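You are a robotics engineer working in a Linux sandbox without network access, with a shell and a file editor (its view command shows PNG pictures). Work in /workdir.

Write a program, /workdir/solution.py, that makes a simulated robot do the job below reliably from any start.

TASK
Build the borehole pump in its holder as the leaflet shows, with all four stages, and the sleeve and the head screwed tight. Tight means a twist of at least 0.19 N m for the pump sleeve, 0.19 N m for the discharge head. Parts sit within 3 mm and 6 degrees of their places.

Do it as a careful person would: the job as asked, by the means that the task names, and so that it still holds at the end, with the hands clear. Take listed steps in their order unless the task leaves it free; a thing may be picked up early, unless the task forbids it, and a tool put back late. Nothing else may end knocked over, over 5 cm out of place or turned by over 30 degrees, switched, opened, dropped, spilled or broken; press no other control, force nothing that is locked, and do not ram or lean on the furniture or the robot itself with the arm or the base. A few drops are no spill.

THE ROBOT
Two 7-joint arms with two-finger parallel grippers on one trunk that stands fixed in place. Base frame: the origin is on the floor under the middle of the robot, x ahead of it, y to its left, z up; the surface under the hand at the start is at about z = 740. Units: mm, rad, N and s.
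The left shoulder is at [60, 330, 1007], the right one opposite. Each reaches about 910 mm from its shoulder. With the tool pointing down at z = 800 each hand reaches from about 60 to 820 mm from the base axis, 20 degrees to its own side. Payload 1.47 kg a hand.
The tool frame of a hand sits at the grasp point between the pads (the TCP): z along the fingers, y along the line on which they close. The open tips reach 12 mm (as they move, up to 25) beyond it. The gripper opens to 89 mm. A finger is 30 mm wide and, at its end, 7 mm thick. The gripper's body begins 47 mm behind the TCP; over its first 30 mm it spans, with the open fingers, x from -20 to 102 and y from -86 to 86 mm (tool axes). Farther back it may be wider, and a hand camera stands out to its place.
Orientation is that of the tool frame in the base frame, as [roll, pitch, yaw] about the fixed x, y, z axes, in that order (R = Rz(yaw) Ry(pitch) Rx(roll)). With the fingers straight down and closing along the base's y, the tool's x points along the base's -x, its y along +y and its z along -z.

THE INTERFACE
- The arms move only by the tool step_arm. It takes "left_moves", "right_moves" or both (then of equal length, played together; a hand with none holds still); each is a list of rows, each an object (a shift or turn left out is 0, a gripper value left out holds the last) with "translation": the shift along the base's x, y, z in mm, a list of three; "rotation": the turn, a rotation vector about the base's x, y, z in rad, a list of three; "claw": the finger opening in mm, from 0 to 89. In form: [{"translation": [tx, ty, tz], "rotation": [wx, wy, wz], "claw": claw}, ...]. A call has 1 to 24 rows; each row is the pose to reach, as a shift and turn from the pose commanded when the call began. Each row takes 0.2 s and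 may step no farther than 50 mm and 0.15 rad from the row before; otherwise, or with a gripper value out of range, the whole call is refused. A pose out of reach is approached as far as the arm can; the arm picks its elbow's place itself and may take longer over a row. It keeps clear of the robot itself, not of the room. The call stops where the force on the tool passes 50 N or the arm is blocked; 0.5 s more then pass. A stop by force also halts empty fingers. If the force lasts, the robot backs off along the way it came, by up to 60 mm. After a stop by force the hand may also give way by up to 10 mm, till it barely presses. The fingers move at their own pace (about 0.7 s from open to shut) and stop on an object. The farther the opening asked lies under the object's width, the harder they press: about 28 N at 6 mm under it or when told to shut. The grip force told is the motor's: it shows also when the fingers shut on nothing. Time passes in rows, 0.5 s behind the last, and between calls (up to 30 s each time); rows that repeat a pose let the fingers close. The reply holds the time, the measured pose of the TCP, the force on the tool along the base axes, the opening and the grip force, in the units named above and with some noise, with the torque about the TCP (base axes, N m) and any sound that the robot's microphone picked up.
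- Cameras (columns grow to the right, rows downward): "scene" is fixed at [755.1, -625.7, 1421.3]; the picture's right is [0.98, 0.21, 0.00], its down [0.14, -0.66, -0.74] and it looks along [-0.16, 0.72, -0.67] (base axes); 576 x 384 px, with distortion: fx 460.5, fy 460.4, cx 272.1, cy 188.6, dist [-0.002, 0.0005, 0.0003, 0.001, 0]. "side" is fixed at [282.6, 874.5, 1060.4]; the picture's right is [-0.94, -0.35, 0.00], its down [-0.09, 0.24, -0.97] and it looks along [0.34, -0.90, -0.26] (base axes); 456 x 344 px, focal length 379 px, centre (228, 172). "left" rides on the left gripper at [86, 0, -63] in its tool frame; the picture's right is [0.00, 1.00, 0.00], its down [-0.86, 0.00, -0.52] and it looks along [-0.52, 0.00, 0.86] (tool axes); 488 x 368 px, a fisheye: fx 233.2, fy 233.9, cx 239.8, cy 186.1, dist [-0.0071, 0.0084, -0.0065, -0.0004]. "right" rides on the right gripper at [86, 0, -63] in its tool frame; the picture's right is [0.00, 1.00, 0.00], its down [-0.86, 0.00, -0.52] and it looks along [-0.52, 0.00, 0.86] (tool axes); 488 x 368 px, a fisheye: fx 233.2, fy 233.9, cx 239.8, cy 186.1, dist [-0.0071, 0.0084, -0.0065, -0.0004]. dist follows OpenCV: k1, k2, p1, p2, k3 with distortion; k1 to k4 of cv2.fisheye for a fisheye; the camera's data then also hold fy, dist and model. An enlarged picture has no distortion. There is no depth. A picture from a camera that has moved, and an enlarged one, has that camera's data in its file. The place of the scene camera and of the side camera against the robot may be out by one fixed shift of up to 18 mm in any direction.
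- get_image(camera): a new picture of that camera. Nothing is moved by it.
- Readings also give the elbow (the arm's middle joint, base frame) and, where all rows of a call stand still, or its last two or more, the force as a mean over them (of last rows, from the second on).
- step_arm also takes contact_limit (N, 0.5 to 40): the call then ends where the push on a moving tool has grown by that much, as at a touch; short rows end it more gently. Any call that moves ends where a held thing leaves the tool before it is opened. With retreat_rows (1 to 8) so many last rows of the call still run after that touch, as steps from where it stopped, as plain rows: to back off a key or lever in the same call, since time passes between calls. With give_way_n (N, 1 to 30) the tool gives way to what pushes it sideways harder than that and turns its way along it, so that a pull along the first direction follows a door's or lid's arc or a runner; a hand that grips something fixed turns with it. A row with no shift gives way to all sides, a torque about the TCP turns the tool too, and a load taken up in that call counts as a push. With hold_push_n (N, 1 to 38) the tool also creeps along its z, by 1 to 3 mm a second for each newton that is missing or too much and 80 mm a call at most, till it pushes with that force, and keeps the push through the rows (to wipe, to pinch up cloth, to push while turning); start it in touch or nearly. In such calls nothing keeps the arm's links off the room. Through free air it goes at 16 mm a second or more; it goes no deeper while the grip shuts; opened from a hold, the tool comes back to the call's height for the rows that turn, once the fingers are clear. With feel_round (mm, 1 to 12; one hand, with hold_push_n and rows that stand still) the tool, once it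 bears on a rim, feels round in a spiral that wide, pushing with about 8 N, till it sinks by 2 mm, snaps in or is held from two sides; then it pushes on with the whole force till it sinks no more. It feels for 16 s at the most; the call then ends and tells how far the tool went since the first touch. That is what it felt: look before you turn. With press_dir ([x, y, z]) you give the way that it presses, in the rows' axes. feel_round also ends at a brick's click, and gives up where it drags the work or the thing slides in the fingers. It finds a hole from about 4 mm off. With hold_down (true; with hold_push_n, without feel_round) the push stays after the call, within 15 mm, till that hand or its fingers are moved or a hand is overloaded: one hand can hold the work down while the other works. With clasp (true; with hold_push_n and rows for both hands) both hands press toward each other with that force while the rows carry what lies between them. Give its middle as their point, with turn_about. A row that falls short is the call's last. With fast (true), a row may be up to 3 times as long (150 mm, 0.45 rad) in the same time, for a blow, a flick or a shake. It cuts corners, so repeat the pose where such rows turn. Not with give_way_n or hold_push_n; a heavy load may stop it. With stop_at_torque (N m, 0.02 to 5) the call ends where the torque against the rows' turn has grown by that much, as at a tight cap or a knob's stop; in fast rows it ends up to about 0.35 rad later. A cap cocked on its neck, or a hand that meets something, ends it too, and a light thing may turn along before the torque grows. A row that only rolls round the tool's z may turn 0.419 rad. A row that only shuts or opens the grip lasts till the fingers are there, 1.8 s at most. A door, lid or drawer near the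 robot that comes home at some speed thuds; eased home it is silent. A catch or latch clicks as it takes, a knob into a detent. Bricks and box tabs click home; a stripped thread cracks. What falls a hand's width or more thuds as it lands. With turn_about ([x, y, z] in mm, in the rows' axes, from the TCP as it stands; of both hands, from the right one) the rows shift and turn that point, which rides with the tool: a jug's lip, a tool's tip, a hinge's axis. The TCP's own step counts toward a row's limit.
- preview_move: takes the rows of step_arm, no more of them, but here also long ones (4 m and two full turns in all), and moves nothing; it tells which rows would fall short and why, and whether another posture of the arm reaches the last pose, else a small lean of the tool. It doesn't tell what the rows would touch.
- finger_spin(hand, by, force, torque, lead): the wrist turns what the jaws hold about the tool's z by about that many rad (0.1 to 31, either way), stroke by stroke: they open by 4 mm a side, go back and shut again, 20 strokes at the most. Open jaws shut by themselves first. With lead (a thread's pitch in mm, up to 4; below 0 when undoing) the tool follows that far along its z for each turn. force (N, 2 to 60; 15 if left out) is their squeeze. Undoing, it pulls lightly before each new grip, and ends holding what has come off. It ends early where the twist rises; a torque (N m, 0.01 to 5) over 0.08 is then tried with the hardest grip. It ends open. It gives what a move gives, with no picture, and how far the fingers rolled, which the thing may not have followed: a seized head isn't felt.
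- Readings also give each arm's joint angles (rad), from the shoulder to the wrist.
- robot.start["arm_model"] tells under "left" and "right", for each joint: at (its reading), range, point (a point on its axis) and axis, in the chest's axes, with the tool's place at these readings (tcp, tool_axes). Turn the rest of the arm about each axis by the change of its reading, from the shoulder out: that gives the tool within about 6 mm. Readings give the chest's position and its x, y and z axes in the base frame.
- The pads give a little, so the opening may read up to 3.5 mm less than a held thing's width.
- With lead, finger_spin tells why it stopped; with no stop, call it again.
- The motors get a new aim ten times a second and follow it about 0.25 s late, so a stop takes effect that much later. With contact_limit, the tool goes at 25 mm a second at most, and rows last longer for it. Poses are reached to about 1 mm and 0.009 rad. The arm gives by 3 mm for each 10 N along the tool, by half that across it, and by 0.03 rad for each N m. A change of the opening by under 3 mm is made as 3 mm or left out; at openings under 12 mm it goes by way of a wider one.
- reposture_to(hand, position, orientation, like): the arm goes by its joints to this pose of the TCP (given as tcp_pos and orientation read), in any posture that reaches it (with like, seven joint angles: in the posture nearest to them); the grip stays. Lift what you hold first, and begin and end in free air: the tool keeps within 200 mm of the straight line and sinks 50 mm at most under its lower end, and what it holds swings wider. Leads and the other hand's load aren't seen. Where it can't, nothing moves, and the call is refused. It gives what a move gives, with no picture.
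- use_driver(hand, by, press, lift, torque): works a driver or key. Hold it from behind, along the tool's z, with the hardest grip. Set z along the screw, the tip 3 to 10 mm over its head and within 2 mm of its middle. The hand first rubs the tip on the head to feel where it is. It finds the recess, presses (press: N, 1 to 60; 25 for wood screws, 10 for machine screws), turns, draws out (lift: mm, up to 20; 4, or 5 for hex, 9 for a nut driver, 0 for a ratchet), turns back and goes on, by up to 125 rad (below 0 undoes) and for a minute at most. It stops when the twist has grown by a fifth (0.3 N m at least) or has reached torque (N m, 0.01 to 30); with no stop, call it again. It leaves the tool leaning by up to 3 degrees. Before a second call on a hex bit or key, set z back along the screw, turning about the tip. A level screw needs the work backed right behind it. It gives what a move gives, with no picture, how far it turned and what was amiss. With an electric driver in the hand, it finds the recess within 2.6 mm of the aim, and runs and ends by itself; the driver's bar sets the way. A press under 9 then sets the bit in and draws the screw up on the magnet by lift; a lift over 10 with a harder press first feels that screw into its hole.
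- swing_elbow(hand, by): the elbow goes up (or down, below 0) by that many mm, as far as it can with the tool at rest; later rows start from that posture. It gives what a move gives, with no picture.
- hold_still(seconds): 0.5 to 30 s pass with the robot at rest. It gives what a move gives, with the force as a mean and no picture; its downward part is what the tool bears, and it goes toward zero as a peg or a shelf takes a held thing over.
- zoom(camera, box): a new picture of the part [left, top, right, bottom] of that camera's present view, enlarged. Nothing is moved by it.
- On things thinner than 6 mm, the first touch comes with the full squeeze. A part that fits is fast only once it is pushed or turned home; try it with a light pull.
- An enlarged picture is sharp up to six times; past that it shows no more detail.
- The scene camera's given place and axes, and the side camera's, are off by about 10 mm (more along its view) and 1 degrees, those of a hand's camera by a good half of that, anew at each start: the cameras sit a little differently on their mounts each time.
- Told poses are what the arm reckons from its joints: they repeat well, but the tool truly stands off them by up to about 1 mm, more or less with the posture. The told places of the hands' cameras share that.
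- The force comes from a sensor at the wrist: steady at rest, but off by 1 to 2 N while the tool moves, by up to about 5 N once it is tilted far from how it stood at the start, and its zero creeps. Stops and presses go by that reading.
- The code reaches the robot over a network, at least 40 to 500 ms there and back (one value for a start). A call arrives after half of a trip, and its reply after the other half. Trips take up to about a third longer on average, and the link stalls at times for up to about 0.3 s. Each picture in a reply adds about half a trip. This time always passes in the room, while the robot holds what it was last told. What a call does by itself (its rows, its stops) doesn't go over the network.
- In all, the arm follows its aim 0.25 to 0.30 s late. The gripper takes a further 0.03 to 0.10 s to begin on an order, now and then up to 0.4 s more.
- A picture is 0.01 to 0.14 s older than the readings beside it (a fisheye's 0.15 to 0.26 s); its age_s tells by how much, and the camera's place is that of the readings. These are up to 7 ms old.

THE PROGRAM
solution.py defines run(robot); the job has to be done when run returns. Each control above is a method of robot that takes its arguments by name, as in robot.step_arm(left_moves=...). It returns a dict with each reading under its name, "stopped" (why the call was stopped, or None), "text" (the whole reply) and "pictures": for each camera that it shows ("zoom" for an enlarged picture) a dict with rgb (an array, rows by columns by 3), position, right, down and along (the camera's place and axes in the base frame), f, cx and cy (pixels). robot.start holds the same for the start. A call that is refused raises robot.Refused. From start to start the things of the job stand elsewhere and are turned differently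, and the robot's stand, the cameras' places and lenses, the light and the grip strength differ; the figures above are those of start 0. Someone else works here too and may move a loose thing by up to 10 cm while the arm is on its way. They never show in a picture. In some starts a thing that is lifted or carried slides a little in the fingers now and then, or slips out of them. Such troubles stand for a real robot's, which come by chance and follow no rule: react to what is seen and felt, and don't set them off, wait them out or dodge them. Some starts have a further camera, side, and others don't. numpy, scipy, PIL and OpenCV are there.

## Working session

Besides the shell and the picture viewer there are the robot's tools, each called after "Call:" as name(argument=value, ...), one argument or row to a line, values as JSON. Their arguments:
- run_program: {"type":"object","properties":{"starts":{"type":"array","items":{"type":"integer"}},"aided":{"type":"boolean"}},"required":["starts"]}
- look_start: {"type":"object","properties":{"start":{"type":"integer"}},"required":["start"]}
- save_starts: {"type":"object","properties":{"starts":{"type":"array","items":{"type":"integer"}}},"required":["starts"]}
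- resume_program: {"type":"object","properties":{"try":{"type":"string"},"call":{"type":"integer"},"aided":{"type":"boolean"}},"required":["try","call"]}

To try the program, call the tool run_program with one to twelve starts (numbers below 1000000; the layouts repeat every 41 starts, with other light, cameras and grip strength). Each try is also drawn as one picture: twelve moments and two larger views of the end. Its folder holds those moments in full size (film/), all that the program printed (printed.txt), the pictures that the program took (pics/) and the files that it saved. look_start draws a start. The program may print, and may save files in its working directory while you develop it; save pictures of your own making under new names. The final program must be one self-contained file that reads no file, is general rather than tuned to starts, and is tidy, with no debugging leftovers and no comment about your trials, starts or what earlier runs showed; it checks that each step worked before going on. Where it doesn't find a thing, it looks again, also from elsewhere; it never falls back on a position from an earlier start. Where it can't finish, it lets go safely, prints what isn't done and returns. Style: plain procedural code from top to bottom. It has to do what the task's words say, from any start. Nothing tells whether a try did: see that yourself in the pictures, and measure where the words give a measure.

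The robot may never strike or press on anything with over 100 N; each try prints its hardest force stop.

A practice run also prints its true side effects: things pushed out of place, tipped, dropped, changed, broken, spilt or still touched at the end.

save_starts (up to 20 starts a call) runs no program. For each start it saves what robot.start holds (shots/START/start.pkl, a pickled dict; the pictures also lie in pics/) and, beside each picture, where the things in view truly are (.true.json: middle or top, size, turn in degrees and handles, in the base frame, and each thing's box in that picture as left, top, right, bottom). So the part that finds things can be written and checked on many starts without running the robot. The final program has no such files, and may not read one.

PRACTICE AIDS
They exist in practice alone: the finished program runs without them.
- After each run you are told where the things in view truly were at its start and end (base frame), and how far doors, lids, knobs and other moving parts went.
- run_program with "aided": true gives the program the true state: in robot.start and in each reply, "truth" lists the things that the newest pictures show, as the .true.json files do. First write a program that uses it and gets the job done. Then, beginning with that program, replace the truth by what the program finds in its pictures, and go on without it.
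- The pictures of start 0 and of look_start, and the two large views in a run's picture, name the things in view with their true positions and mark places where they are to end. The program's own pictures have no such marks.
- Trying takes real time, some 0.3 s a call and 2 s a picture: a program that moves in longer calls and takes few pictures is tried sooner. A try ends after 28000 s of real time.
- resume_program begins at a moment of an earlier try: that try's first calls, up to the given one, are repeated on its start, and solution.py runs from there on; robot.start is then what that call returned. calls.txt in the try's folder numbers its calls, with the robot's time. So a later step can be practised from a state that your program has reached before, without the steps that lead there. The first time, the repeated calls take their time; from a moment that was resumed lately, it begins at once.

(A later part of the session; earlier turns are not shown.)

```bash
cd /workdir; ls; cat mk.sh; wc -l src/*; cat src/a_head.py src/b_arm.py src/c_cam.py
```

```text
__pycache__
cal0.py
cam.py
dev.py
e.py
last.sh
lib0.py
mk.sh
mont.py
pics
prof.py
runs
shots
solution.py
src
start0
stats.py
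t1.py
t10.py
t11.py
t12.py
t13.py
t14.py
t15.py
t16.py
t17.py
t18.py
t19.py
t2.py
t20.py
t21.py
t22.py
t23.py
t24.py
t25.py
t26.py
t27.py
t3.py
t4.py
t5.py
t6.py
t7.py
t8.py
t9.py
tmp
#!/bin/bash
cd /workdir; cat src/[a-l]_*.py src/${1:-z_main.py} > solution.py; python3 -m pyflakes solution.py 2>/dev/null || python3 -m py_compile solution.py; wc -l solution.py
   26 src/a_head.py
  169 src/b_arm.py
   52 src/c_cam.py
   62 src/d_shape.py
  100 src/e_see.py
  338 src/f_find.py
  253 src/g_plan.py
  152 src/h_hold.py
  231 src/i_build.py
   92 src/j_sleeve.py
   64 src/l_notes.py
   35 src/m_survey.py
   57 src/y_drop.py
   18 src/y_exp.py
   86 src/y_flip.py
   15 src/z_main.py
 1750 total
"""Builds the borehole pump in its holder, in the order of the leaflet. Units: mm, rad, N."""
from itertools import product
from types import SimpleNamespace

import cv2
import numpy as np
from scipy.optimize import least_squares
from scipy.spatial.transform import Rotation

HANDS = ('left', 'right')
SIDE = {'left': 1, 'right': -1}
OTHER = {'left': 'right', 'right': 'left'}
TABLE = 740.0
WRIST = 247.0
UP = np.array([0.0, 0.0, 1.0])
DOWN = np.diag([-1.0, 1.0, -1.0])
CAMERA_PLACE = np.array([86.0, 0.0, -63.0])
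CAMERA_AXES = np.array([[0, 1, 0], [-0.855, 0, -0.5186], [-0.5186, 0, 0.855]]).T

S = SimpleNamespace()


class Trouble(Exception):
    """A step went wrong; the text tells how."""


# ---------------------------------------------------------------- arms

def call(name, **args):
    """Runs one of the robot's controls, keeps its readings and notices a part that is lost."""
    reply = traced(name, args)  # note
    if 'left_tcp_pos' in reply:
        S.now = reply
    if S.held and S.now[S.held.hand + '_grip_width'] < S.held.width - 4.5:
        S.loose, S.held = (S.held.hand, carried()), None
        raise Trouble(f'the {S.loose[1].kind} slipped out of the fingers')
    return reply


def pose(hand):
    return (np.array(S.now[hand + '_tcp_pos']),
            Rotation.from_euler('xyz', S.now[hand + '_orientation']).as_matrix())


def turn(vector):
    return Rotation.from_rotvec(vector).as_matrix()


def heading(yaw):
    return np.array([np.cos(yaw), np.sin(yaw), 0.0])


def aim(yaw, tilt=0.0, roll=0.0):
    """Tool axes. The camera looks toward yaw; a tilt lifts the camera, a roll lifts one finger."""
    return turn([0, 0, yaw]) @ turn([roll, 0, 0]) @ turn([0, tilt, 0]) @ DOWN


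def shoulder(hand):
    return S.chest + S.arms[hand]['point'][0]


def bearing(hand, place):
    way = np.asarray(place)[:2] - shoulder(hand)[:2]
    return np.arctan2(way[1], way[0])


def chain(hand, joints):
    """Tool poses, joint axes and points on them for rows of joint angles."""
    arm = S.arms[hand]
    rot, shift = np.tile(np.eye(3), (len(joints), 1, 1)), np.tile(S.chest, (len(joints), 1))
    axes, points = [], []
    for k in range(7):
        axes.append(rot @ arm['axis'][k])
        points.append(rot @ arm['point'][k] + shift)
        step = turn(axes[k] * (joints[:, k, None] - arm['at'][k]))
        rot = step @ rot
        shift = np.einsum('nij,nj->ni', step, shift - points[k]) + points[k]
    return (rot @ arm['tcp'] + shift, rot @ np.transpose(arm['tool_axes']),
            np.stack(axes, 1), np.stack(points, 1))


def posture(hand, places, rots):
    """Elbow-up joint angles for tool poses, and how strained each is (infinite: out of reach)."""
    places, rots = np.reshape(places, (-1, 3)), np.reshape(rots, (-1, 3, 3))
    wrist = places - WRIST * rots[:, :, 2] - shoulder(hand)
    toward = np.arctan2(wrist[:, 1], wrist[:, 0])
    joints = np.tile([0, 0.3, 0, 1.5, 0, 1.2, 0], (len(places), 1))
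    joints[:, 0] = -SIDE[hand] * toward
    yaw = np.arctan2(-rots[:, 0, 1], rots[:, 1, 1])
    joints[:, 6] = SIDE[hand] * ((yaw - toward) % (2 * np.pi) - np.pi)
    free = [0, 1, 3, 4, 5, 6]
    for _ in range(25):
        tcp, rot, axes, points = chain(hand, joints)
        miss = np.hstack([(places - tcp) / 300,
                          Rotation.from_matrix(rots @ rot.transpose(0, 2, 1)).as_rotvec()])
        jac = np.concatenate([np.cross(axes, tcp[:, None] - points) / 300, axes], 2)[:, free]
        step = np.linalg.solve(jac @ jac.transpose(0, 2, 1) + 0.002 * np.eye(6),
                               jac @ miss[..., None])[..., 0]
        joints[:, free] += step / np.maximum(1, np.abs(step).max(1, keepdims=True) / 0.4)
    low, high = np.transpose(S.arms[hand]['range'])
    room = np.minimum(joints - low, high - joints).min(1)
    strain = (np.maximum(0, 0.95 - joints[:, 3]) * 4 + np.maximum(0, 0.5 - joints[:, 5]) * 3
              + np.maximum(0, np.abs(joints[:, 6]) - 1.8) + np.maximum(0, np.abs(joints[:, 4]) - 1))
    reached = (np.linalg.norm(miss, axis=1) < 0.005) & (room > 0.3) & (joints[:, 3] > 0.42)
    return joints, np.where(reached, strain, np.inf)


def line(hand, place, rot=None, claw=None, touch=None):
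    """Moves the tool straight to a pose. Returns True if the move was stopped on the way."""
    for _ in range(4):
        here, now = pose(hand)
        shift = np.asarray(place) - here
        spin = Rotation.from_matrix((now if rot is None else rot) @ now.T).as_rotvec()
        count = int(max(np.linalg.norm(shift) / (5 if touch else 40), np.linalg.norm(spin) / 0.12)) + 1
        rows = [{'translation': (shift * i / count).tolist(), 'rotation': (spin * i / count).tolist()}
                for i in range(1, min(count, 23) + 1)]
        if claw is not None:
            rows = [dict(row, claw=float(claw)) for row in rows]
        limit = {'contact_limit': touch} if touch else {}
        if call('step_arm', **{hand + '_moves': rows + rows[-1:]}, **limit)['stopped']:
            return True
        if count <= 23:
            break
    return False


def arrived(hand, place, within=3.0):
    return np.linalg.norm(pose(hand)[0] - place) < within


def fingers(hand, opening):
    call('step_arm', **{hand + '_moves': [{'claw': float(np.clip(opening, 0, 89))}] * 2})
    return S.now[hand + '_grip_width']


def hull(hand):
    """Points on the hand and on what it holds, in the tool's axes."""
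    points = gripper(S.now[hand + '_grip_width'])
    if S.held and S.held.hand == hand:
        skin = np.vstack([ring(*corner)[::3] for corner in corners(S.held.kind)])
        points = np.vstack([points, S.held.place + skin @ S.held.rot.T])
    return points


def over(hand, place, rot):
    """The point at travel height over a place, drawn in to where the arm has room, and its posture."""
    skin = hull(hand) @ rot.T
    points = shoulder(hand) + np.linspace(1, 0.6, 11)[:, None] * (place - shoulder(hand))
    points[:, 2] = max(max(stack_top(), TABLE + 150) + 50 - skin[:, 2].min(), place[2])
    joints, strain = posture(hand, points, [rot] * 11)
    clear = room(np.linspace(place, points, 6)[2:, :, None] + skin).min((0, 2))
    best = np.argmin(np.clip(strain, 0.3, 9) + 0.1 * np.arange(11) + np.maximum(20 - clear, 0))
    return points[best], joints[best]


def swing(hand, place, rot, splits=3):
    """Goes by the joints to over a place, by way of poses between where the hand would sag too near."""
    top, joints = over(hand, place, rot)
    tcps, rots = chain(hand, np.linspace(S.now[hand + '_joint angles'], joints, 13))[:2]
    clear = room(tcps[:, None] + hull(hand) @ rots.transpose(0, 2, 1)).min(1)
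    note('swing', hand, splits, clear.min(), tcps[:, 2].min() - min(tcps[[0, -1], 2])) if clear.min() < 40 else 0
    if clear.min() >= min(30, clear[0] - 3, clear[-1] - 3) or splits == 0:
        try:
            call('reposture_to', hand=hand, position=top.tolist(), like=joints.tolist(),
                 orientation=Rotation.from_matrix(rot).as_euler('xyz').tolist())
            return True
        except S.robot.Refused:
            if splits == 0:
                return False
    return swing(hand, (tcps[0] + top) / 2, rots[6], splits - 1) and swing(hand, place, rot, splits - 1)


def travel(hand, place, rot, claw=None):
    """Takes the tool up, across and down to a pose in free air; the other arm makes way."""
    if not np.allclose(place, parking(hand)):
        park(OTHER[hand])
    top = over(hand, *pose(hand))[0]
    if top[2] > pose(hand)[0][2] + 5:
        line(hand, top)
    if swing(hand, place, rot) and (claw is not None or not arrived(hand, place)):
        line(hand, place, rot, claw)
    if not arrived(hand, place, 5):
        S.barred[hand].append(place - WRIST * rot[:, 2])
        raise Trouble(f'the {hand} hand does not reach its aim')


def parking(hand):
    return shoulder(hand) + [280, 130 * SIDE[hand], 30]


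def park(hand):
    if not arrived(hand, parking(hand), 10):
        travel(hand, parking(hand), aim(np.pi))


# ---------------------------------------------------------------- pictures

def corrected(view, error):
    """The view with its camera shifted and turned by a mounting error."""
    return dict(view, eye=view['told_eye'] + view['told_axes'] @ error[:3],
                axes=view['told_axes'] @ turn(error[3:6]))


def project(view, points):
    local = (points - view['eye']) @ view['axes']
    return local[..., :2] * (view['f'] / np.maximum(local[..., 2:], 1.0)) + view['centre']


def look(hand, target, radius):
    """An enlarged picture of a ball round the target from the hand's camera, once the arm is at rest."""
    call('hold_still', seconds=0.5)
    tcp, rot = pose(hand)
    lens = S.lens[hand]
    camera = corrected({'told_eye': tcp + rot @ CAMERA_PLACE, 'told_axes': rot @ CAMERA_AXES},
                       S.mount[hand])
    local = (target - camera['eye']) @ camera['axes']
    off = max(np.hypot(*local[:2]), 1e-6)
    middle = local[:2] / off * np.arctan2(off, local[2]) * lens['f'] + [lens['cx'], lens['cy']]
    half = min(lens['f'] * np.arctan(radius / np.linalg.norm(local)), 170)
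    middle = np.clip(middle, half, np.array(lens['rgb'].shape[1::-1]) - half)
    box = [int(v) for v in (*(middle - half), *(middle + half))]
    return prepared(call('zoom', camera=hand, box=box)['pictures']['zoom'], S.mount[hand])


def edge_field(rgb):
    """Edges as complex numbers: the size tells how clear they are, the angle is their doubled way."""
    level = np.log(rgb + 25)
    across, down = cv2.Sobel(level, -1, 1, 0) / 8, cv2.Sobel(level, -1, 0, 1) / 8
    power = (across ** 2 + down ** 2).sum(2) + 0.03 ** 2
    return ((down ** 2 - across ** 2).sum(2) - 2j * (across * down).sum(2)) / power


def prepared(picture, error):
    """A view: the camera, the smoothed picture, its edges and the colour of the table in it."""
    rgb = cv2.GaussianBlur(np.asarray(picture['rgb'], np.float32), (0, 0), 0.9)
    u, _, vt = np.linalg.svd(np.transpose([picture['right'], picture['down'], picture['along']]))
    return corrected({'told_eye': np.array(picture['position']), 'told_axes': u @ vt,
                      'f': picture['f'], 'centre': np.array([picture['cx'], picture['cy']]),
                      'rgb': rgb, 'edges': edge_field(rgb), 'free': np.ones(rgb.shape[:2], np.float32),
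                      'grey': np.median(rgb[::4, ::4], (0, 1))}, error)


def viewpoint(target, rot, slant, distance):
    """Where the tool stands for its camera to see the target, slant away from the tool's axis."""
    return target - rot @ (CAMERA_PLACE + distance * np.array([-np.sin(slant), 0, np.cos(slant)]))
```

```bash
cd /workdir; cat src/d_shape.py src/e_see.py
```

```text
# Sections of the parts: (radius, height) corners, counter-clockwise. A third entry marks a corner
# that shows as an edge from every side.
SECTION = {
    'body': [(0, 0), (28.5, 0), (28.5, 8), (29, 8), (29, 9.8, 1), (25.3, 10), (25.3, 13), (15, 13),
             (15, 33.3), (25.3, 33.3), (25.3, 44.5), (23.8, 46, 1), (5.5, 46), (5.5, 123), (4, 126), (4, 144),
             (2, 146), (0, 146)],
    'screen': [(26.2, 0, 1), (28.9, 0, 1), (28.9, 24, 1), (26.2, 24, 1)],
    'impeller': [(5.6, 0, 1), (19.9, 0, 1), (19.9, 9, 1), (11.8, 9.8, 1), (11.8, 2), (8.5, 2), (8.5, 18.3),
                 (7.8, 19), (5.6, 19, 1)],
    'diffuser': [(21, 1), (22, 0, 1), (24.8, 0, 1), (25.3, 0.5), (25.3, 19), (24.3, 20), (22.3, 20), (22.3, 15), (11, 15),
                 (11, 20), (9, 20, 1), (9, 12, 1), (21, 12)],
    'spider': [(7.3, 1), (8.3, 0), (11.5, 0), (11.5, 6), (21, 6), (21, 0), (24.3, 0), (25.3, 1), (25.3, 15),
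               (24.3, 16), (21, 16), (21, 10), (11.5, 10), (11.5, 16), (8.3, 16), (7.3, 15)],
    'bush': [(4.3, 0, 1), (6, 0), (7, 1), (7, 16), (8.9, 16), (8.9, 23.2), (8.1, 24, 1), (4.3, 24, 1)],
    'seat': [(9.6, 1.5), (11, 0, 1), (24.8, 0, 1), (25.3, 0.5), (25.3, 17), (24.4, 18), (14.5, 18.2, 1), (12.5, 18.2, 1),
             (9.6, 15.3)],
    'poppet': [(0, 0), (7.5, 0), (9, 1.5), (9, 7.5), (15, 7.5), (15, 11), (13, 12.3), (6, 12.3), (6, 27),
               (5, 28), (0, 28)],
    'sleeve': [(26.2, 0, 1), (28.9, 0, 1), (28.9, 136, 1), (26.2, 136, 1)],
    'head': [(18, 0, 1), (24, 0), (25.5, 1.5), (25.5, 8.2), (28.9, 8.2), (28.9, 21.5), (26.5, 24, 1),
             (21.3, 24), (21.3, 43), (20.5, 44), (14.3, 44, 1), (12.9, 42.6, 1), (12.9, 22), (18, 22)],
}

# Rims that show from above, as (radius, height).
RIMS = {'body': [(24.5, 46), (28.7, 4)], 'screen': [(27.5, 24)], 'impeller': [(19.9, 9)], 'diffuser': [(24.8, 19)],
        'spider': [(24.8, 15)], 'bush': [(8.7, 23)], 'seat': [(25, 17)], 'poppet': [(15, 10)],
        'sleeve': [(27.5, 136)], 'head': [(28.5, 22)]}
# How the parts are told apart: a ring on the top (radius, height); the ranges of that ring's red, blue
# and brightness against the table, and of the middle's unevenness.
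LOOKS = {
    'body': ((15, 46), (-0.06, 0.05), (-0.07, 0.07), (-0.4, 0.9), (0.17, 9)),
    'screen': ((27.5, 24), (-0.06, 0.05), (-0.07, 0.07), (-0.4, 0.9), (0, 0.07)),
    'impeller': ((16, 9.4), (-0.04, 0.07), (-0.16, -0.04), (0.3, 0.8), (0, 9)),
    'diffuser': ((17, 17), (-0.5, -0.12), (0.13, 0.4), (-0.5, 0.1), (0, 9)),
    'spider': ((16, 12), (-0.05, 0.1), (-0.1, 0.05), (-2.5, -0.6), (0, 9)),
    'bush': ((6.8, 24), (-0.05, 0.28), (-0.8, -0.1), (-0.5, 0.8), (0, 9)),
    'seat': ((20, 18), (-0.7, -0.28), (-0.55, -0.28), (-0.2, 0.4), (0, 9)),
    'poppet': ((9, 12.3), (0.08, 0.22), (-1.3, -0.7), (0.0, 0.5), (0, 9)),
    'head': ((25, 24), (0.05, 0.32), (-1.0, -0.25), (-0.6, 0.7), (0, 9)),
}

# Where a standing part is gripped: its width there, the finger tips' height, and the lowest they may come.
GRIP = {'body': (10, 80, 50), 'screen': (57.5, 14, 2), 'impeller': (40, 1.5, 1.5), 'diffuser': (50, 10, 2),
        'spider': (50, 6, 2), 'bush': (17.7, 16, 2), 'seat': (50.4, 8, 2), 'poppet': (12, 16, 13.5),
        'sleeve': (58, 107, 2), 'head': (57, 11, 2)}
# For a part that does not stand: the heights at which it can be gripped, and its axis' tilt when it lies.
BANDS = {'body': [62, 75], 'screen': [12], 'impeller': [4.5], 'diffuser': [10], 'spider': [8], 'bush': [20],
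         'seat': [9], 'poppet': [21], 'sleeve': [40, 68, 96], 'head': [15]}
LYING = dict.fromkeys(SECTION, np.pi / 2) | {'body': 1.69, 'bush': 1.45, 'poppet': 0.84}
UPRIGHT_GRIPS = [(0, 0), (0.26, 0), (-0.26, 0), (0.44, 0), (-0.44, 0), (0.62, 0), (0, 9), (0, -9), (0.8, 0)]

# The leaflet's order, with the height of each part's foot over the table once it is in place.
STEPS = [('body', 8), ('screen', 18), ('impeller', 54), ('diffuser', 54), ('impeller', 74), ('diffuser', 74),
         ('impeller', 94), ('diffuser', 94), ('impeller', 114), ('diffuser', 114), ('spider', 134),
         ('bush', 134), ('seat', 150), ('poppet', 161), ('sleeve', 42), ('head', 170)]
# How far short of its seat a part may stop and yet be guided home when it is let go.
SLACK = {'body': 4, 'impeller': 14, 'diffuser': 14, 'bush': 10, 'seat': 7, 'poppet': 4, 'head': 2}
THREAD = {'sleeve': 5.0, 'head': 4.0}
PITCH = 1.5
TIGHT = 0.19


# ---------------------------------------------------------------- outlines

def corners(kind):
    return np.array([corner[:2] for corner in SECTION[kind]], float)


def outline(kind, eye, spacing=3.0):
    """Points and tangents of the edges that a part shows to an eye, in the part's own axes."""
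    section = corners(kind)
    sides = np.roll(section, -1, 0) - section
    normals = sides[:, ::-1] * [1, -1]
    far, toward = np.hypot(*eye[:2]), np.arctan2(eye[1], eye[0])
    rows = []
    for i, (r, z) in enumerate(section):
        angles = np.linspace(-np.pi, np.pi, int(2 * np.pi * r / spacing), endpoint=False)
        facing = [n[0] * (far * np.cos(angles) - r) + n[1] * (eye[2] - z) > 0
                  for n in (normals[i - 1], normals[i])]
        convex = normals[i - 1] @ sides[i] < 0
        shown = facing[0] | facing[1] if len(SECTION[kind][i]) > 2 else (facing[0] != facing[1]) & convex
        rows += [(r, z, a, 0, 0, 1) for a in angles[shown]]
        if normals[i, 0] > 0:
            grazing = (r - normals[i, 1] / normals[i, 0] * (eye[2] - z)) / max(far, 1e-6)
            length = np.linalg.norm(sides[i])
            count = int(length * far / np.linalg.norm(eye) / spacing + 0.5) * (abs(grazing) < 1)
            rows += [(*(section[i] + sides[i] * (k + 0.5) / count), sign * np.arccos(grazing),
                      *(sides[i] / length), 0) for k in range(count) for sign in (1, -1)]
    r, z, angle, outward, upward, round_ = np.transpose(rows)
    cos, sin = np.cos(angle + toward), np.sin(angle + toward)
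    points = np.stack([r * cos, r * sin, z], 1)
    tangents = np.stack([outward * cos - round_ * sin, outward * sin + round_ * cos, upward], 1)
    solid = cv2.fillPoly(np.zeros((640, 160), np.uint8), [np.int32(section * 4)], 1)
    solid = cv2.erode(solid, np.ones((3, 3), np.uint8))
    rays = (eye - points) / np.linalg.norm(eye - points, axis=1, keepdims=True)
    probes = points[:, None] + rays[:, None] * np.geomspace(1.5, 140, 60)[:, None]
    hidden = sample(solid, np.stack([np.hypot(probes[..., 0], probes[..., 1]), probes[..., 2]], -1) * 4)
    return points[~hidden.any(1)], tangents[~hidden.any(1)]


def sample(image, pixels):
    """Nearest pixel values, zero outside the image."""
    u, v = np.rint(pixels[..., 0]).astype(int), np.rint(pixels[..., 1]).astype(int)
    inside = (u >= 0) & (u < image.shape[1]) & (v >= 0) & (v < image.shape[0])
    values = image[v * inside, u * inside]
    values[~inside] = 0
    return values


def edge_match(view, points, tangents):
    """How well the picture's edges follow these points (last but one axis): 0 to 1."""
    pixels = project(view, points)
    along = (project(view, points + 0.2 * tangents) - pixels) @ [1, 1j]
    doubled = along ** 2 / (np.abs(along) ** 2 + 1e-9)
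    return (sample(view['edges'], pixels) * doubled.conj()).real.mean(-1)


def softened(view, blur):
    edges = view['edges']
    return dict(view, edges=cv2.GaussianBlur(edges.real, (0, 0), blur) + 1j * cv2.GaussianBlur(edges.imag, (0, 0), blur))


def edge_pixels(view, points, tangents, reach):
    """The picture's nearest strong edge across each point: pixels, normals and weights."""
    pixels = project(view, points)
    along = project(view, points + 0.2 * tangents) - pixels
    along /= np.linalg.norm(along, axis=1, keepdims=True) + 1e-9
    across = along[:, ::-1] * [1, -1]
    scale = view['f'] / np.median((points - view['eye']) @ view['axes'][:, 2])
    reach = max(reach * scale, 1.0)
    steps = np.arange(-np.ceil(2 * reach) - 1, np.ceil(2 * reach) + 1.1, 0.5)
    strips = [np.float32(pixels[:, None] + steps[:, None] * across[:, None] + side * along[:, None])
              for side in (-1.5, 0, 1.5)]
    colour = np.mean([cv2.remap(view['rgb'], strip, None, cv2.INTER_LINEAR,
                                borderMode=cv2.BORDER_REPLICATE) for strip in strips], 0)
    slope = np.linalg.norm(colour[:, 2:] - colour[:, :-2], axis=2)
    before, at, after = slope[:, :-2], slope[:, 1:-1], slope[:, 2:]
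    rank = np.sqrt(at) * (at >= before) * (at >= after) * np.exp(-0.5 * (steps[2:-2] / reach) ** 2)
    best = (np.arange(len(points)), rank.argmax(1))
    bend = np.minimum(before[best] - 2 * at[best] + after[best], -1e-6)
    offset = steps[2:-2][best[1]] + np.clip(0.25 * (before[best] - after[best]) / bend, -0.5, 0.5)
    inside = sample(np.ones(view['rgb'].shape[:2]), pixels)
    weight = np.minimum(at[best] / (0.06 * colour.mean((1, 2)) + 1), 1) * inside * (rank.max(1) > 0)
    return pixels + offset[:, None] * across, across, weight / scale


def refine(sights, start, steps, reaches=(1.5, 0.8, 0.5)):
    """Fits numbers to edges. sights(numbers) gives a (view, points, tangents) for each picture."""
    numbers, steps = np.array(start, float), np.array(steps, float)
    for reach in reaches:
        found = [edge_pixels(*sight, reach) for sight in sights(numbers)]

        def misses(change):
            return np.concatenate(
                [((project(view, points) - pixels) * across).sum(1) * weight
                 for (view, points, _), (pixels, across, weight) in zip(sights(numbers + change * steps), found)]
                + [0.05 * change])
        numbers = numbers + steps * least_squares(misses, np.zeros(len(steps)), loss='cauchy',
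                                                  f_scale=reach / 2).x
    return numbers
```

```bash
cd /workdir; cat src/f_find.py
```

```text
# ---------------------------------------------------------------- finding things

CELL = 2.0
CHART_CORNER = np.array([236.0, -660.0])
CHART_SIZE = (362, 720)


def thing(kind, place, rot=np.eye(3)):
    """Something on the table: the middle of its foot and its axes."""
    return SimpleNamespace(kind=kind, place=np.array(place, float), rot=rot)


def chart(views, height, measure):
    """A measure of the pictures, laid flat on the plane at this height: the mean over the views."""
    total, count = 0, 1e-3
    cells = np.float32([[150, 300], [150, 400], [250, 300], [250, 400]])
    for view in views:
        pixels = project(view, np.c_[CHART_CORNER + cells * CELL, [height] * 4])
        warp = cv2.getPerspectiveTransform(np.float32(pixels), cells)
        flat = cv2.warpPerspective(view['rgb'] / np.float32(view['grey'] / 128), warp, CHART_SIZE,
                                   borderMode=cv2.BORDER_REPLICATE)
        seen = cv2.warpPerspective(view['free'], warp, CHART_SIZE)
        total, count = total + measure(flat) * seen, count + seen
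    return total / count


def peaks(field, pattern, reach, yaws, count):
    """The best places (x, y, yaw, score) of a pattern, given in its own axes, on a chart."""
    span = np.arange(-reach, reach + 1, CELL)
    scores = []
    for yaw in yaws:
        kernel = pattern((span + 1j * span[:, None]) * np.exp(-1j * yaw))
        if np.iscomplexobj(field):
            kernel = kernel * np.exp(2j * yaw)
        scores.append(sum(cv2.filter2D(np.float32(part(field)), -1, np.float32(part(kernel)))
                          for part in (np.real, np.imag)[:1 + np.iscomplexobj(field)]))
    best = np.max(scores, 0)
    rows, columns = np.nonzero(best == cv2.dilate(best, np.ones((9, 9))))
    order = np.argsort(-best[rows, columns])[:count]
    return [(*(CHART_CORNER + [column * CELL, row * CELL]), yaws[np.argmax([s[row, column] for s in scores])],
             best[row, column]) for row, column in zip(rows[order], columns[order])]


def box(local, half_x, half_y):
    return (np.abs(local.real) < half_x) & (np.abs(local.imag) < half_y)


def contrast(inside, around):
    around = around & ~inside
    return inside / inside.sum() - around / around.sum()


def find_leaflet(views):
    """The middle of the leaflet's lower edge and its axes."""
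    light = chart(views, TABLE + 5, lambda rgb: np.clip(np.log(rgb.mean(2) / 128 + 1e-3), -0.2, 0.3))
    x, y, yaw, _ = peaks(light, lambda at: contrast(box(at - 6, 6, 210), box(at, 12, 230)), 240,
                         np.arange(-0.5, 0.51, 0.025), 1)[0]
    return thing('leaflet', [x, y, TABLE], turn([0, 0, yaw]))


def find_holder(views):
    blue = chart(views, TABLE + 8, lambda rgb: np.clip(np.log((rgb[..., 2] + 9) / (rgb[..., 0] + 9)), 0, 0.3))

    def plate(at):
        return contrast(box(at, 45, 70) & ~(box(at, 32, 39) & ~box(at, 22, 29)), box(at, 53, 78))
    x, y, yaw, score = peaks(blue, plate, 100, np.arange(-1.6, 1.6, 0.05), 1)[0]
    return thing('holder', [x, y, TABLE], turn([0, 0, yaw])) if score > 0.06 else None


def holder_edges(eye):
    """The far edges of the holder's plate and frame, in its own axes."""
    points, tangents = [], []
    for half, height in (((45.05, 69.9), 6.65), ((31.7, 38.7), 14.9)):
        for axis, sign in ((0, 1), (0, -1), (1, 1), (1, -1)):
            if sign * eye[axis] < half[axis] - 4:
                along = np.eye(3)[1 - axis]
                middle = sign * half[axis] * np.eye(3)[axis] + height * UP
                points += [middle + along * half[1 - axis] * share for share in np.linspace(-0.9, 0.9, 20)]
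                tangents += [along] * 20
    return np.array(points), np.array(tangents)


def shifts(reach, step):
    span = np.arange(-reach, reach + step / 2, step)
    return np.array([(x, y, 0.0) for x in span for y in span])


def finger_edges(tcp, tool):
    """Edges of the fingers, 50 mm open, in the base frame."""
    lines = np.array([[(-12, 25.35, 21.55), (12, 25.35, 21.55)], [(15, 32.6, 20), (15, 32.6, 12)],
                      [(15, 28, 20.95), (15, 31, 20.95)]])
    lines = np.vstack([lines, lines * [1, -1, 1]]) @ tool.T
    ways = np.tile(lines[:, 1] - lines[:, 0], (60, 1))
    points = tcp + np.tile(lines[:, 0], (60, 1)) + np.linspace(0, 1, len(ways))[:, None] * ways
    return points, ways / np.linalg.norm(ways, axis=1, keepdims=True)


def fit_mount(views, holder, close_view, close_edges):
    """The camera's mounting error and the holder's pose that fit views of the holder and the fingers."""
    edges = [holder_edges((view['eye'] - holder.place) @ holder.rot) for view in views]

    def sights(numbers):
        rot = turn([0, 0, numbers[8]]) @ holder.rot
        place = holder.place + [*numbers[6:8], 0]
        return [(corrected(view, numbers), points @ rot.T + place, tangents @ rot.T)
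                for view, (points, tangents) in zip(views, edges)] + [(corrected(close_view, numbers), *close_edges)]
    steps, seen = np.array([4, 4, 8, 0.01, 0.01, 0.01, 10, 10, 0.05]), []
    near = np.vstack([shifts(14, 0.5) + depth * UP for depth in range(-20, 21, 2)]) @ close_view['axes'].T
    for (view, points, tangents), offsets in zip(sights(np.zeros(9)), [shifts(24, 1)] * len(views) + [near]):
        few = slice(None, None, 7 if offsets is near else 1)
        best = edge_match(softened(view, 2), points[few] + offsets[:, None], tangents[few]).argmax()
        seen.append(project(view, points + offsets[best]))
    rough = least_squares(lambda change: np.concatenate(
        [(project(view, points) - pixels).ravel() for (view, points, _), pixels in zip(sights(change * steps), seen)]
        + [10 * change]), np.zeros(9), loss='soft_l1', f_scale=3).x
    numbers = refine(sights, rough * steps, steps, (2, 1.2, 0.8, 0.5))
    placed = thing('holder', holder.place + [*numbers[6:8], 0], turn([0, 0, numbers[8]]) @ holder.rot)
    return numbers[:6], placed, [edge_match(*sight) for sight in sights(numbers)]


def ring(radius, height):
    angles = np.linspace(0, 2 * np.pi, 24, endpoint=False)
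    return np.c_[radius * np.cos(angles), radius * np.sin(angles), [height] * 24]


def edges_of(part, view):
    """The outline that a part shows in a view, in the base frame."""
    eye = (view['eye'] - part.place) @ part.rot
    points, tangents = holder_edges(eye) if part.kind == 'holder' else outline(part.kind, eye)
    return points @ part.rot.T + part.place, tangents @ part.rot.T


def wall(sleeve, view):
    """Lines of points along the side of the sleeve that faces the camera."""
    eye = (view['eye'] - sleeve.place) @ sleeve.rot
    angles = np.arctan2(eye[1], eye[0]) + np.linspace(-1.15, 1.15, 24)
    lines = np.array([[29 * heading(angle) + z * UP for z in range(12, 125, 2)] for angle in angles])
    return sleeve.place + lines @ sleeve.rot.T


def likeness(part, view, reach):
    """How like the part the picture is near its place (None: out of view), and the best shift."""
    points, tangents = edges_of(part, view)
    if sample(view['free'], project(view, points)).mean() < (0.7 if part.kind == 'sleeve' else 0.9):
        return None
    offsets = shifts(reach, 1.0)
    matches = edge_match(view, points + offsets[:, None], tangents)
    score, place = matches.max(), part.place + offsets[matches.argmax()]
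    if part.kind == 'sleeve':
        sheen = edge_match(view, wall(part, view) + place - part.place, part.rot[:, 2]).mean()
        score += 0.5 * sheen - 0.2 - 0.1 * upright(part)
    elif upright(part):
        top, around = (np.median(sample(view['rgb'], project(view, place + ring(*at))), 0) + 5
                       for at in (LOOKS[part.kind][0], (corners(part.kind)[:, 0].max() + 14, 0)))
        red, green, blue = np.log(top / (view['grey'] + 5))
        inner = sample(view['rgb'], project(view, place + np.vstack([ring(6, 12), ring(10, 12)])))
        looks = [red - green, blue - green, np.log(top[1] / around[1]), np.log(inner[:, 1] + 10).std()]
        score -= np.abs(looks - np.clip(looks, *np.transpose(LOOKS[part.kind][1:]))) @ [2, 2, 0.5, 2]
    return score, offsets[matches.argmax()]


def leaning(yaw, tilt):
    """The axes of a part whose own axis is tilted toward yaw."""
    return turn([0, 0, yaw]) @ turn([0, tilt, 0])


def upright(part):
    return part.rot[2, 2] > 0.99


def resting(kind, middle, rot):
    """A part on the table, with these axes and its middle over a point."""
    place = np.array([*middle[:2], 0]) - middle_of(thing(kind, [0, 0, 0], rot))
    place[2] = TABLE + (corners(kind) @ [np.hypot(*rot[:2, 2]), -rot[2, 2]]).max()
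    return thing(kind, place, rot)


def candidates(views, kind):
    """Poses worth a closer test: standing where a rim shows, and for the sleeve lying as well."""
    parts = []
    for radius, height in RIMS[kind]:
        found = peaks(chart(views, TABLE + height, edge_field),
                      lambda at: -np.exp(-((np.abs(at) - radius) / 2) ** 2 + 2j * np.angle(at)), 34, [0],
                      3 if kind == 'sleeve' else 20)
        parts += [thing(kind, [x, y, TABLE]) for x, y, _, _ in found]
    if kind == 'sleeve':
        found = peaks(chart(views, TABLE + 45, edge_field),
                      lambda at: contrast(box(at, 68, 26), box(at, 80, 26)) + box(at, 68, 26) / 1770,
                      100, np.arange(-1.6, 1.6, 0.05), 3)
        parts += [resting(kind, (x, y), leaning(yaw + change, np.pi / 2))
                  for x, y, yaw, _ in found for change in (-0.06, 0, 0.06)]
    return parts


def gap(part, points):
    """How far points are from the part's outer hull."""
    local = (points - part.place) @ part.rot
    if part.kind == 'leaflet':
        return np.maximum(local @ [-np.cos(0.45), 0, np.sin(0.45)], np.abs(local[..., 1]) - 212) - 5
    if part.kind == 'holder':
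        return np.min([np.linalg.norm(np.maximum(np.abs(local) - block, 0), axis=-1)
                       for block in ([45, 70, 13], [32, 39, 16])], 0)
    far, section = np.hypot(local[..., 0], local[..., 1]), corners(part.kind)
    blocks = [(section[section[:, 1] >= top, 0].max(), top) for top in set(section[:, 1])]
    return np.min([np.hypot(np.maximum(far - radius, 0), local[..., 2] - np.clip(local[..., 2], 0, top))
                   for radius, top in blocks], 0)


def middle_of(part):
    return part.place + part.rot[:, 2] * {'sleeve': 68, 'body': 25, 'head': 20}.get(part.kind, 11)


def skin(part, margin=0):
    """Points round a part or the leaflet, in the base frame."""
    if part.kind == 'leaflet':
        points = np.array([(x, y, z) for x, z in ((0, 5), (142, 266)) for y in (-210, 210)])
    else:
        points = np.vstack([ring(radius + margin, height)[::2] for radius, height in corners(part.kind)])
    return part.place + points @ part.rot.T


def without(view, things):
    """The view with these things blanked out."""
    free = view['free'].copy()
    for points in [skin(other, 5) for other in things]:
        if ((points - view['eye']) @ view['axes'][:, 2]).min() > 10:
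            cv2.fillConvexPoly(free, cv2.convexHull(np.int32(project(view, points))), 0)
    return dict(view, free=free)


def find_parts(views, wanted, least=0.3):
    """The parts that the views show as they are laid out, of each kind as many as are wanted at the most."""
    views = [without(view, [S.leaflet]) for view in views]
    rated, parts = [], []
    for kind in set(wanted):
        for part in candidates(views, kind):
            if gap(S.holder, middle_of(part) * [1, 1, 0] + TABLE * UP) == 0:
                continue
            near = [view for view in views if sample(view['free'], project(view, middle_of(part)[None]))[0]]
            results = [likeness(part, view, {'sleeve': 10, 'body': 6}.get(kind, 3)) for view in near]
            results = [result for result in results if result]
            if results:
                scores = [score for score, _ in results]
                part.place = part.place + results[np.argmax(scores)][1]
                part.score = (max(scores) + np.mean(scores)) / 2
                rated.append(part)
    for part in sorted(rated, key=lambda part: 0.2 * (part.kind == 'bush') - part.score):
        apart = all(gap(other, middle_of(part)) > 4 and gap(part, middle_of(other)) > 4 for other in parts)
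        if part.score > least and apart and sum(p.kind == part.kind for p in parts) < wanted.count(part.kind):
            parts.append(part)
    return parts


def strays(views, kind):
    """Places where the views show something of this kind's colour that no known thing accounts for."""
    views = [without(view, [S.leaflet] + S.stack + S.parts) for view in views]
    if kind == 'sleeve':
        found = find_parts(views, [kind] * 2, 0.2)
        note('stray sleeve', [(middle_of(part), part.score) for part in found])
        return [middle_of(part) for part in found]
    red, blue, light = LOOKS[kind][1:4]

    def measure(rgb):
        level = np.log(rgb + 5)
        tint = np.dstack([level[..., 0] - level[..., 1], level[..., 2] - level[..., 1], level[..., 1] - np.log(133)])
        off = np.abs(tint - np.clip(tint, *np.transpose([red, blue, light]))) @ [10, 10, 2]
        return np.abs(edge_field(rgb)) * cv2.dilate(np.exp(-off ** 2), np.ones((3, 3)))
    radius = corners(kind)[:, 0].max() + 4
    field = chart(views, TABLE + 15, measure)
    found = peaks(field, lambda at: contrast(np.abs(at) < radius, np.abs(at) < 2 * radius), 66, [0], 12)
    found = [(score / (1 + 2 * (gap(S.holder, np.array([x, y, TABLE])) < 5)), x, y) for x, y, _, score in found]
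    places = []
    for score, x, y in sorted(found, reverse=True):
        if score > 0.05 and all(np.hypot(x - place[0], y - place[1]) > 40 for place in places):
            places.append(np.array([x, y, TABLE + 15]))
            note('stray', kind, x, y, score)
    return places


def settle(part, views):
    """Fits a part's place and axis to the views. Returns how many edge points bear it out, and their share."""
    skew = np.cross(views[0]['axes'][:, 2], views[-1]['axes'][:, 2])
    for reaches in ((3, 2), (1.2, 0.7)):
        middle, edges = middle_of(part), [edges_of(part, view) for view in views]

        def moved(numbers):
            rot = turn(part.rot[:, :2] @ numbers[3:5])
            return rot, middle - rot @ middle + numbers[:3]

        def sights(numbers):
            rot, shift = moved(numbers)
            return [(dict(view, eye=view['eye'] + sign * numbers[5] * skew), points @ rot.T + shift, tangents @ rot.T)
                    for view, (points, tangents), sign in zip(views, edges, (1, -1))]
        numbers = refine(sights, np.zeros(6), [2, 2, 1, 0.1, 0.1, 1], reaches)
        views, (rot, shift) = [sight[0] for sight in sights(numbers)], moved(numbers)
        part.place, part.rot = rot @ part.place + shift, rot @ part.rot
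    matches = [(len(points), edge_match(view, points, tangents))
               for view in views for points, tangents in [edges_of(part, view)]]
    return sum(count * (match - 0.3) for count, match in matches), np.mean([match for _, match in matches])


def fit_pose(kind, middle, views):
    """A part near a point, however it lies, as views from two sides show it; None if they show none."""
    tilts = {'body': (0, 1.45, 1.57, 1.69), 'sleeve': (0, np.pi / 2)}.get(kind, np.linspace(0, np.pi, 13))
    size = np.hypot(*corners(kind).max(0) * [1, 0.6])
    soft = [softened(view, 1.2 * view['f'] / np.linalg.norm(middle - view['eye'])) for view in views]
    across, slides = np.vstack([view['axes'].T[:2] for view in views] + [0.2 * UP]), shifts(24, 2)
    tries = []
    for tilt in tilts:
        for yaw in np.linspace(0, 2 * np.pi, 1 + int(size * np.sin(tilt)), endpoint=False):
            part, score, found = resting(kind, middle, leaning(yaw, tilt)), 0, []
            for view in soft:
                points, tangents = edges_of(part, view)
                matches = edge_match(view, points[::2] + (slides @ view['axes'].T)[:, None], tangents[::2])
                score += len(points) * (matches.max() - 0.1)
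                found += [*slides[matches.argmax(), :2]]
            part.place = part.place + np.linalg.lstsq(across, found + [0], rcond=None)[0]
            tries.append((score, tilt, part))
    best = {tilt: part for _, tilt, part in sorted(tries, key=lambda option: option[0])}
    part = max(best.values(), key=lambda part: settle(part, views)[0])
    share, part = max([(settle(twin, views)[1], twin) for twin in (part, reversed_(part))], key=lambda fit: fit[0])
    note('pose', kind, share, middle_of(part), np.degrees(np.arccos(part.rot[2, 2])))
    if kind in ('screen', 'spider') and part.rot[2, 2] < 0:
        part = reversed_(part)
    if abs(part.rot[2, 2]) > 0.99:
        middle, part.rot = middle_of(part), leaning(0, np.pi * (part.rot[2, 2] < 0))
        part.place = part.place + middle - middle_of(part)
    on_table = resting(kind, middle_of(part), part.rot)
    if share > 0.42 and part.place[2] > on_table.place[2] - 10:
        return on_table if part.place[2] < on_table.place[2] + 5 else part
    return None


def reversed_(part):
    """The same thing, its top taken for its foot."""
    return thing(part.kind, part.place + part.rot[:, 2] * corners(part.kind)[:, 1].max(), part.rot * [1, -1, -1])
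```

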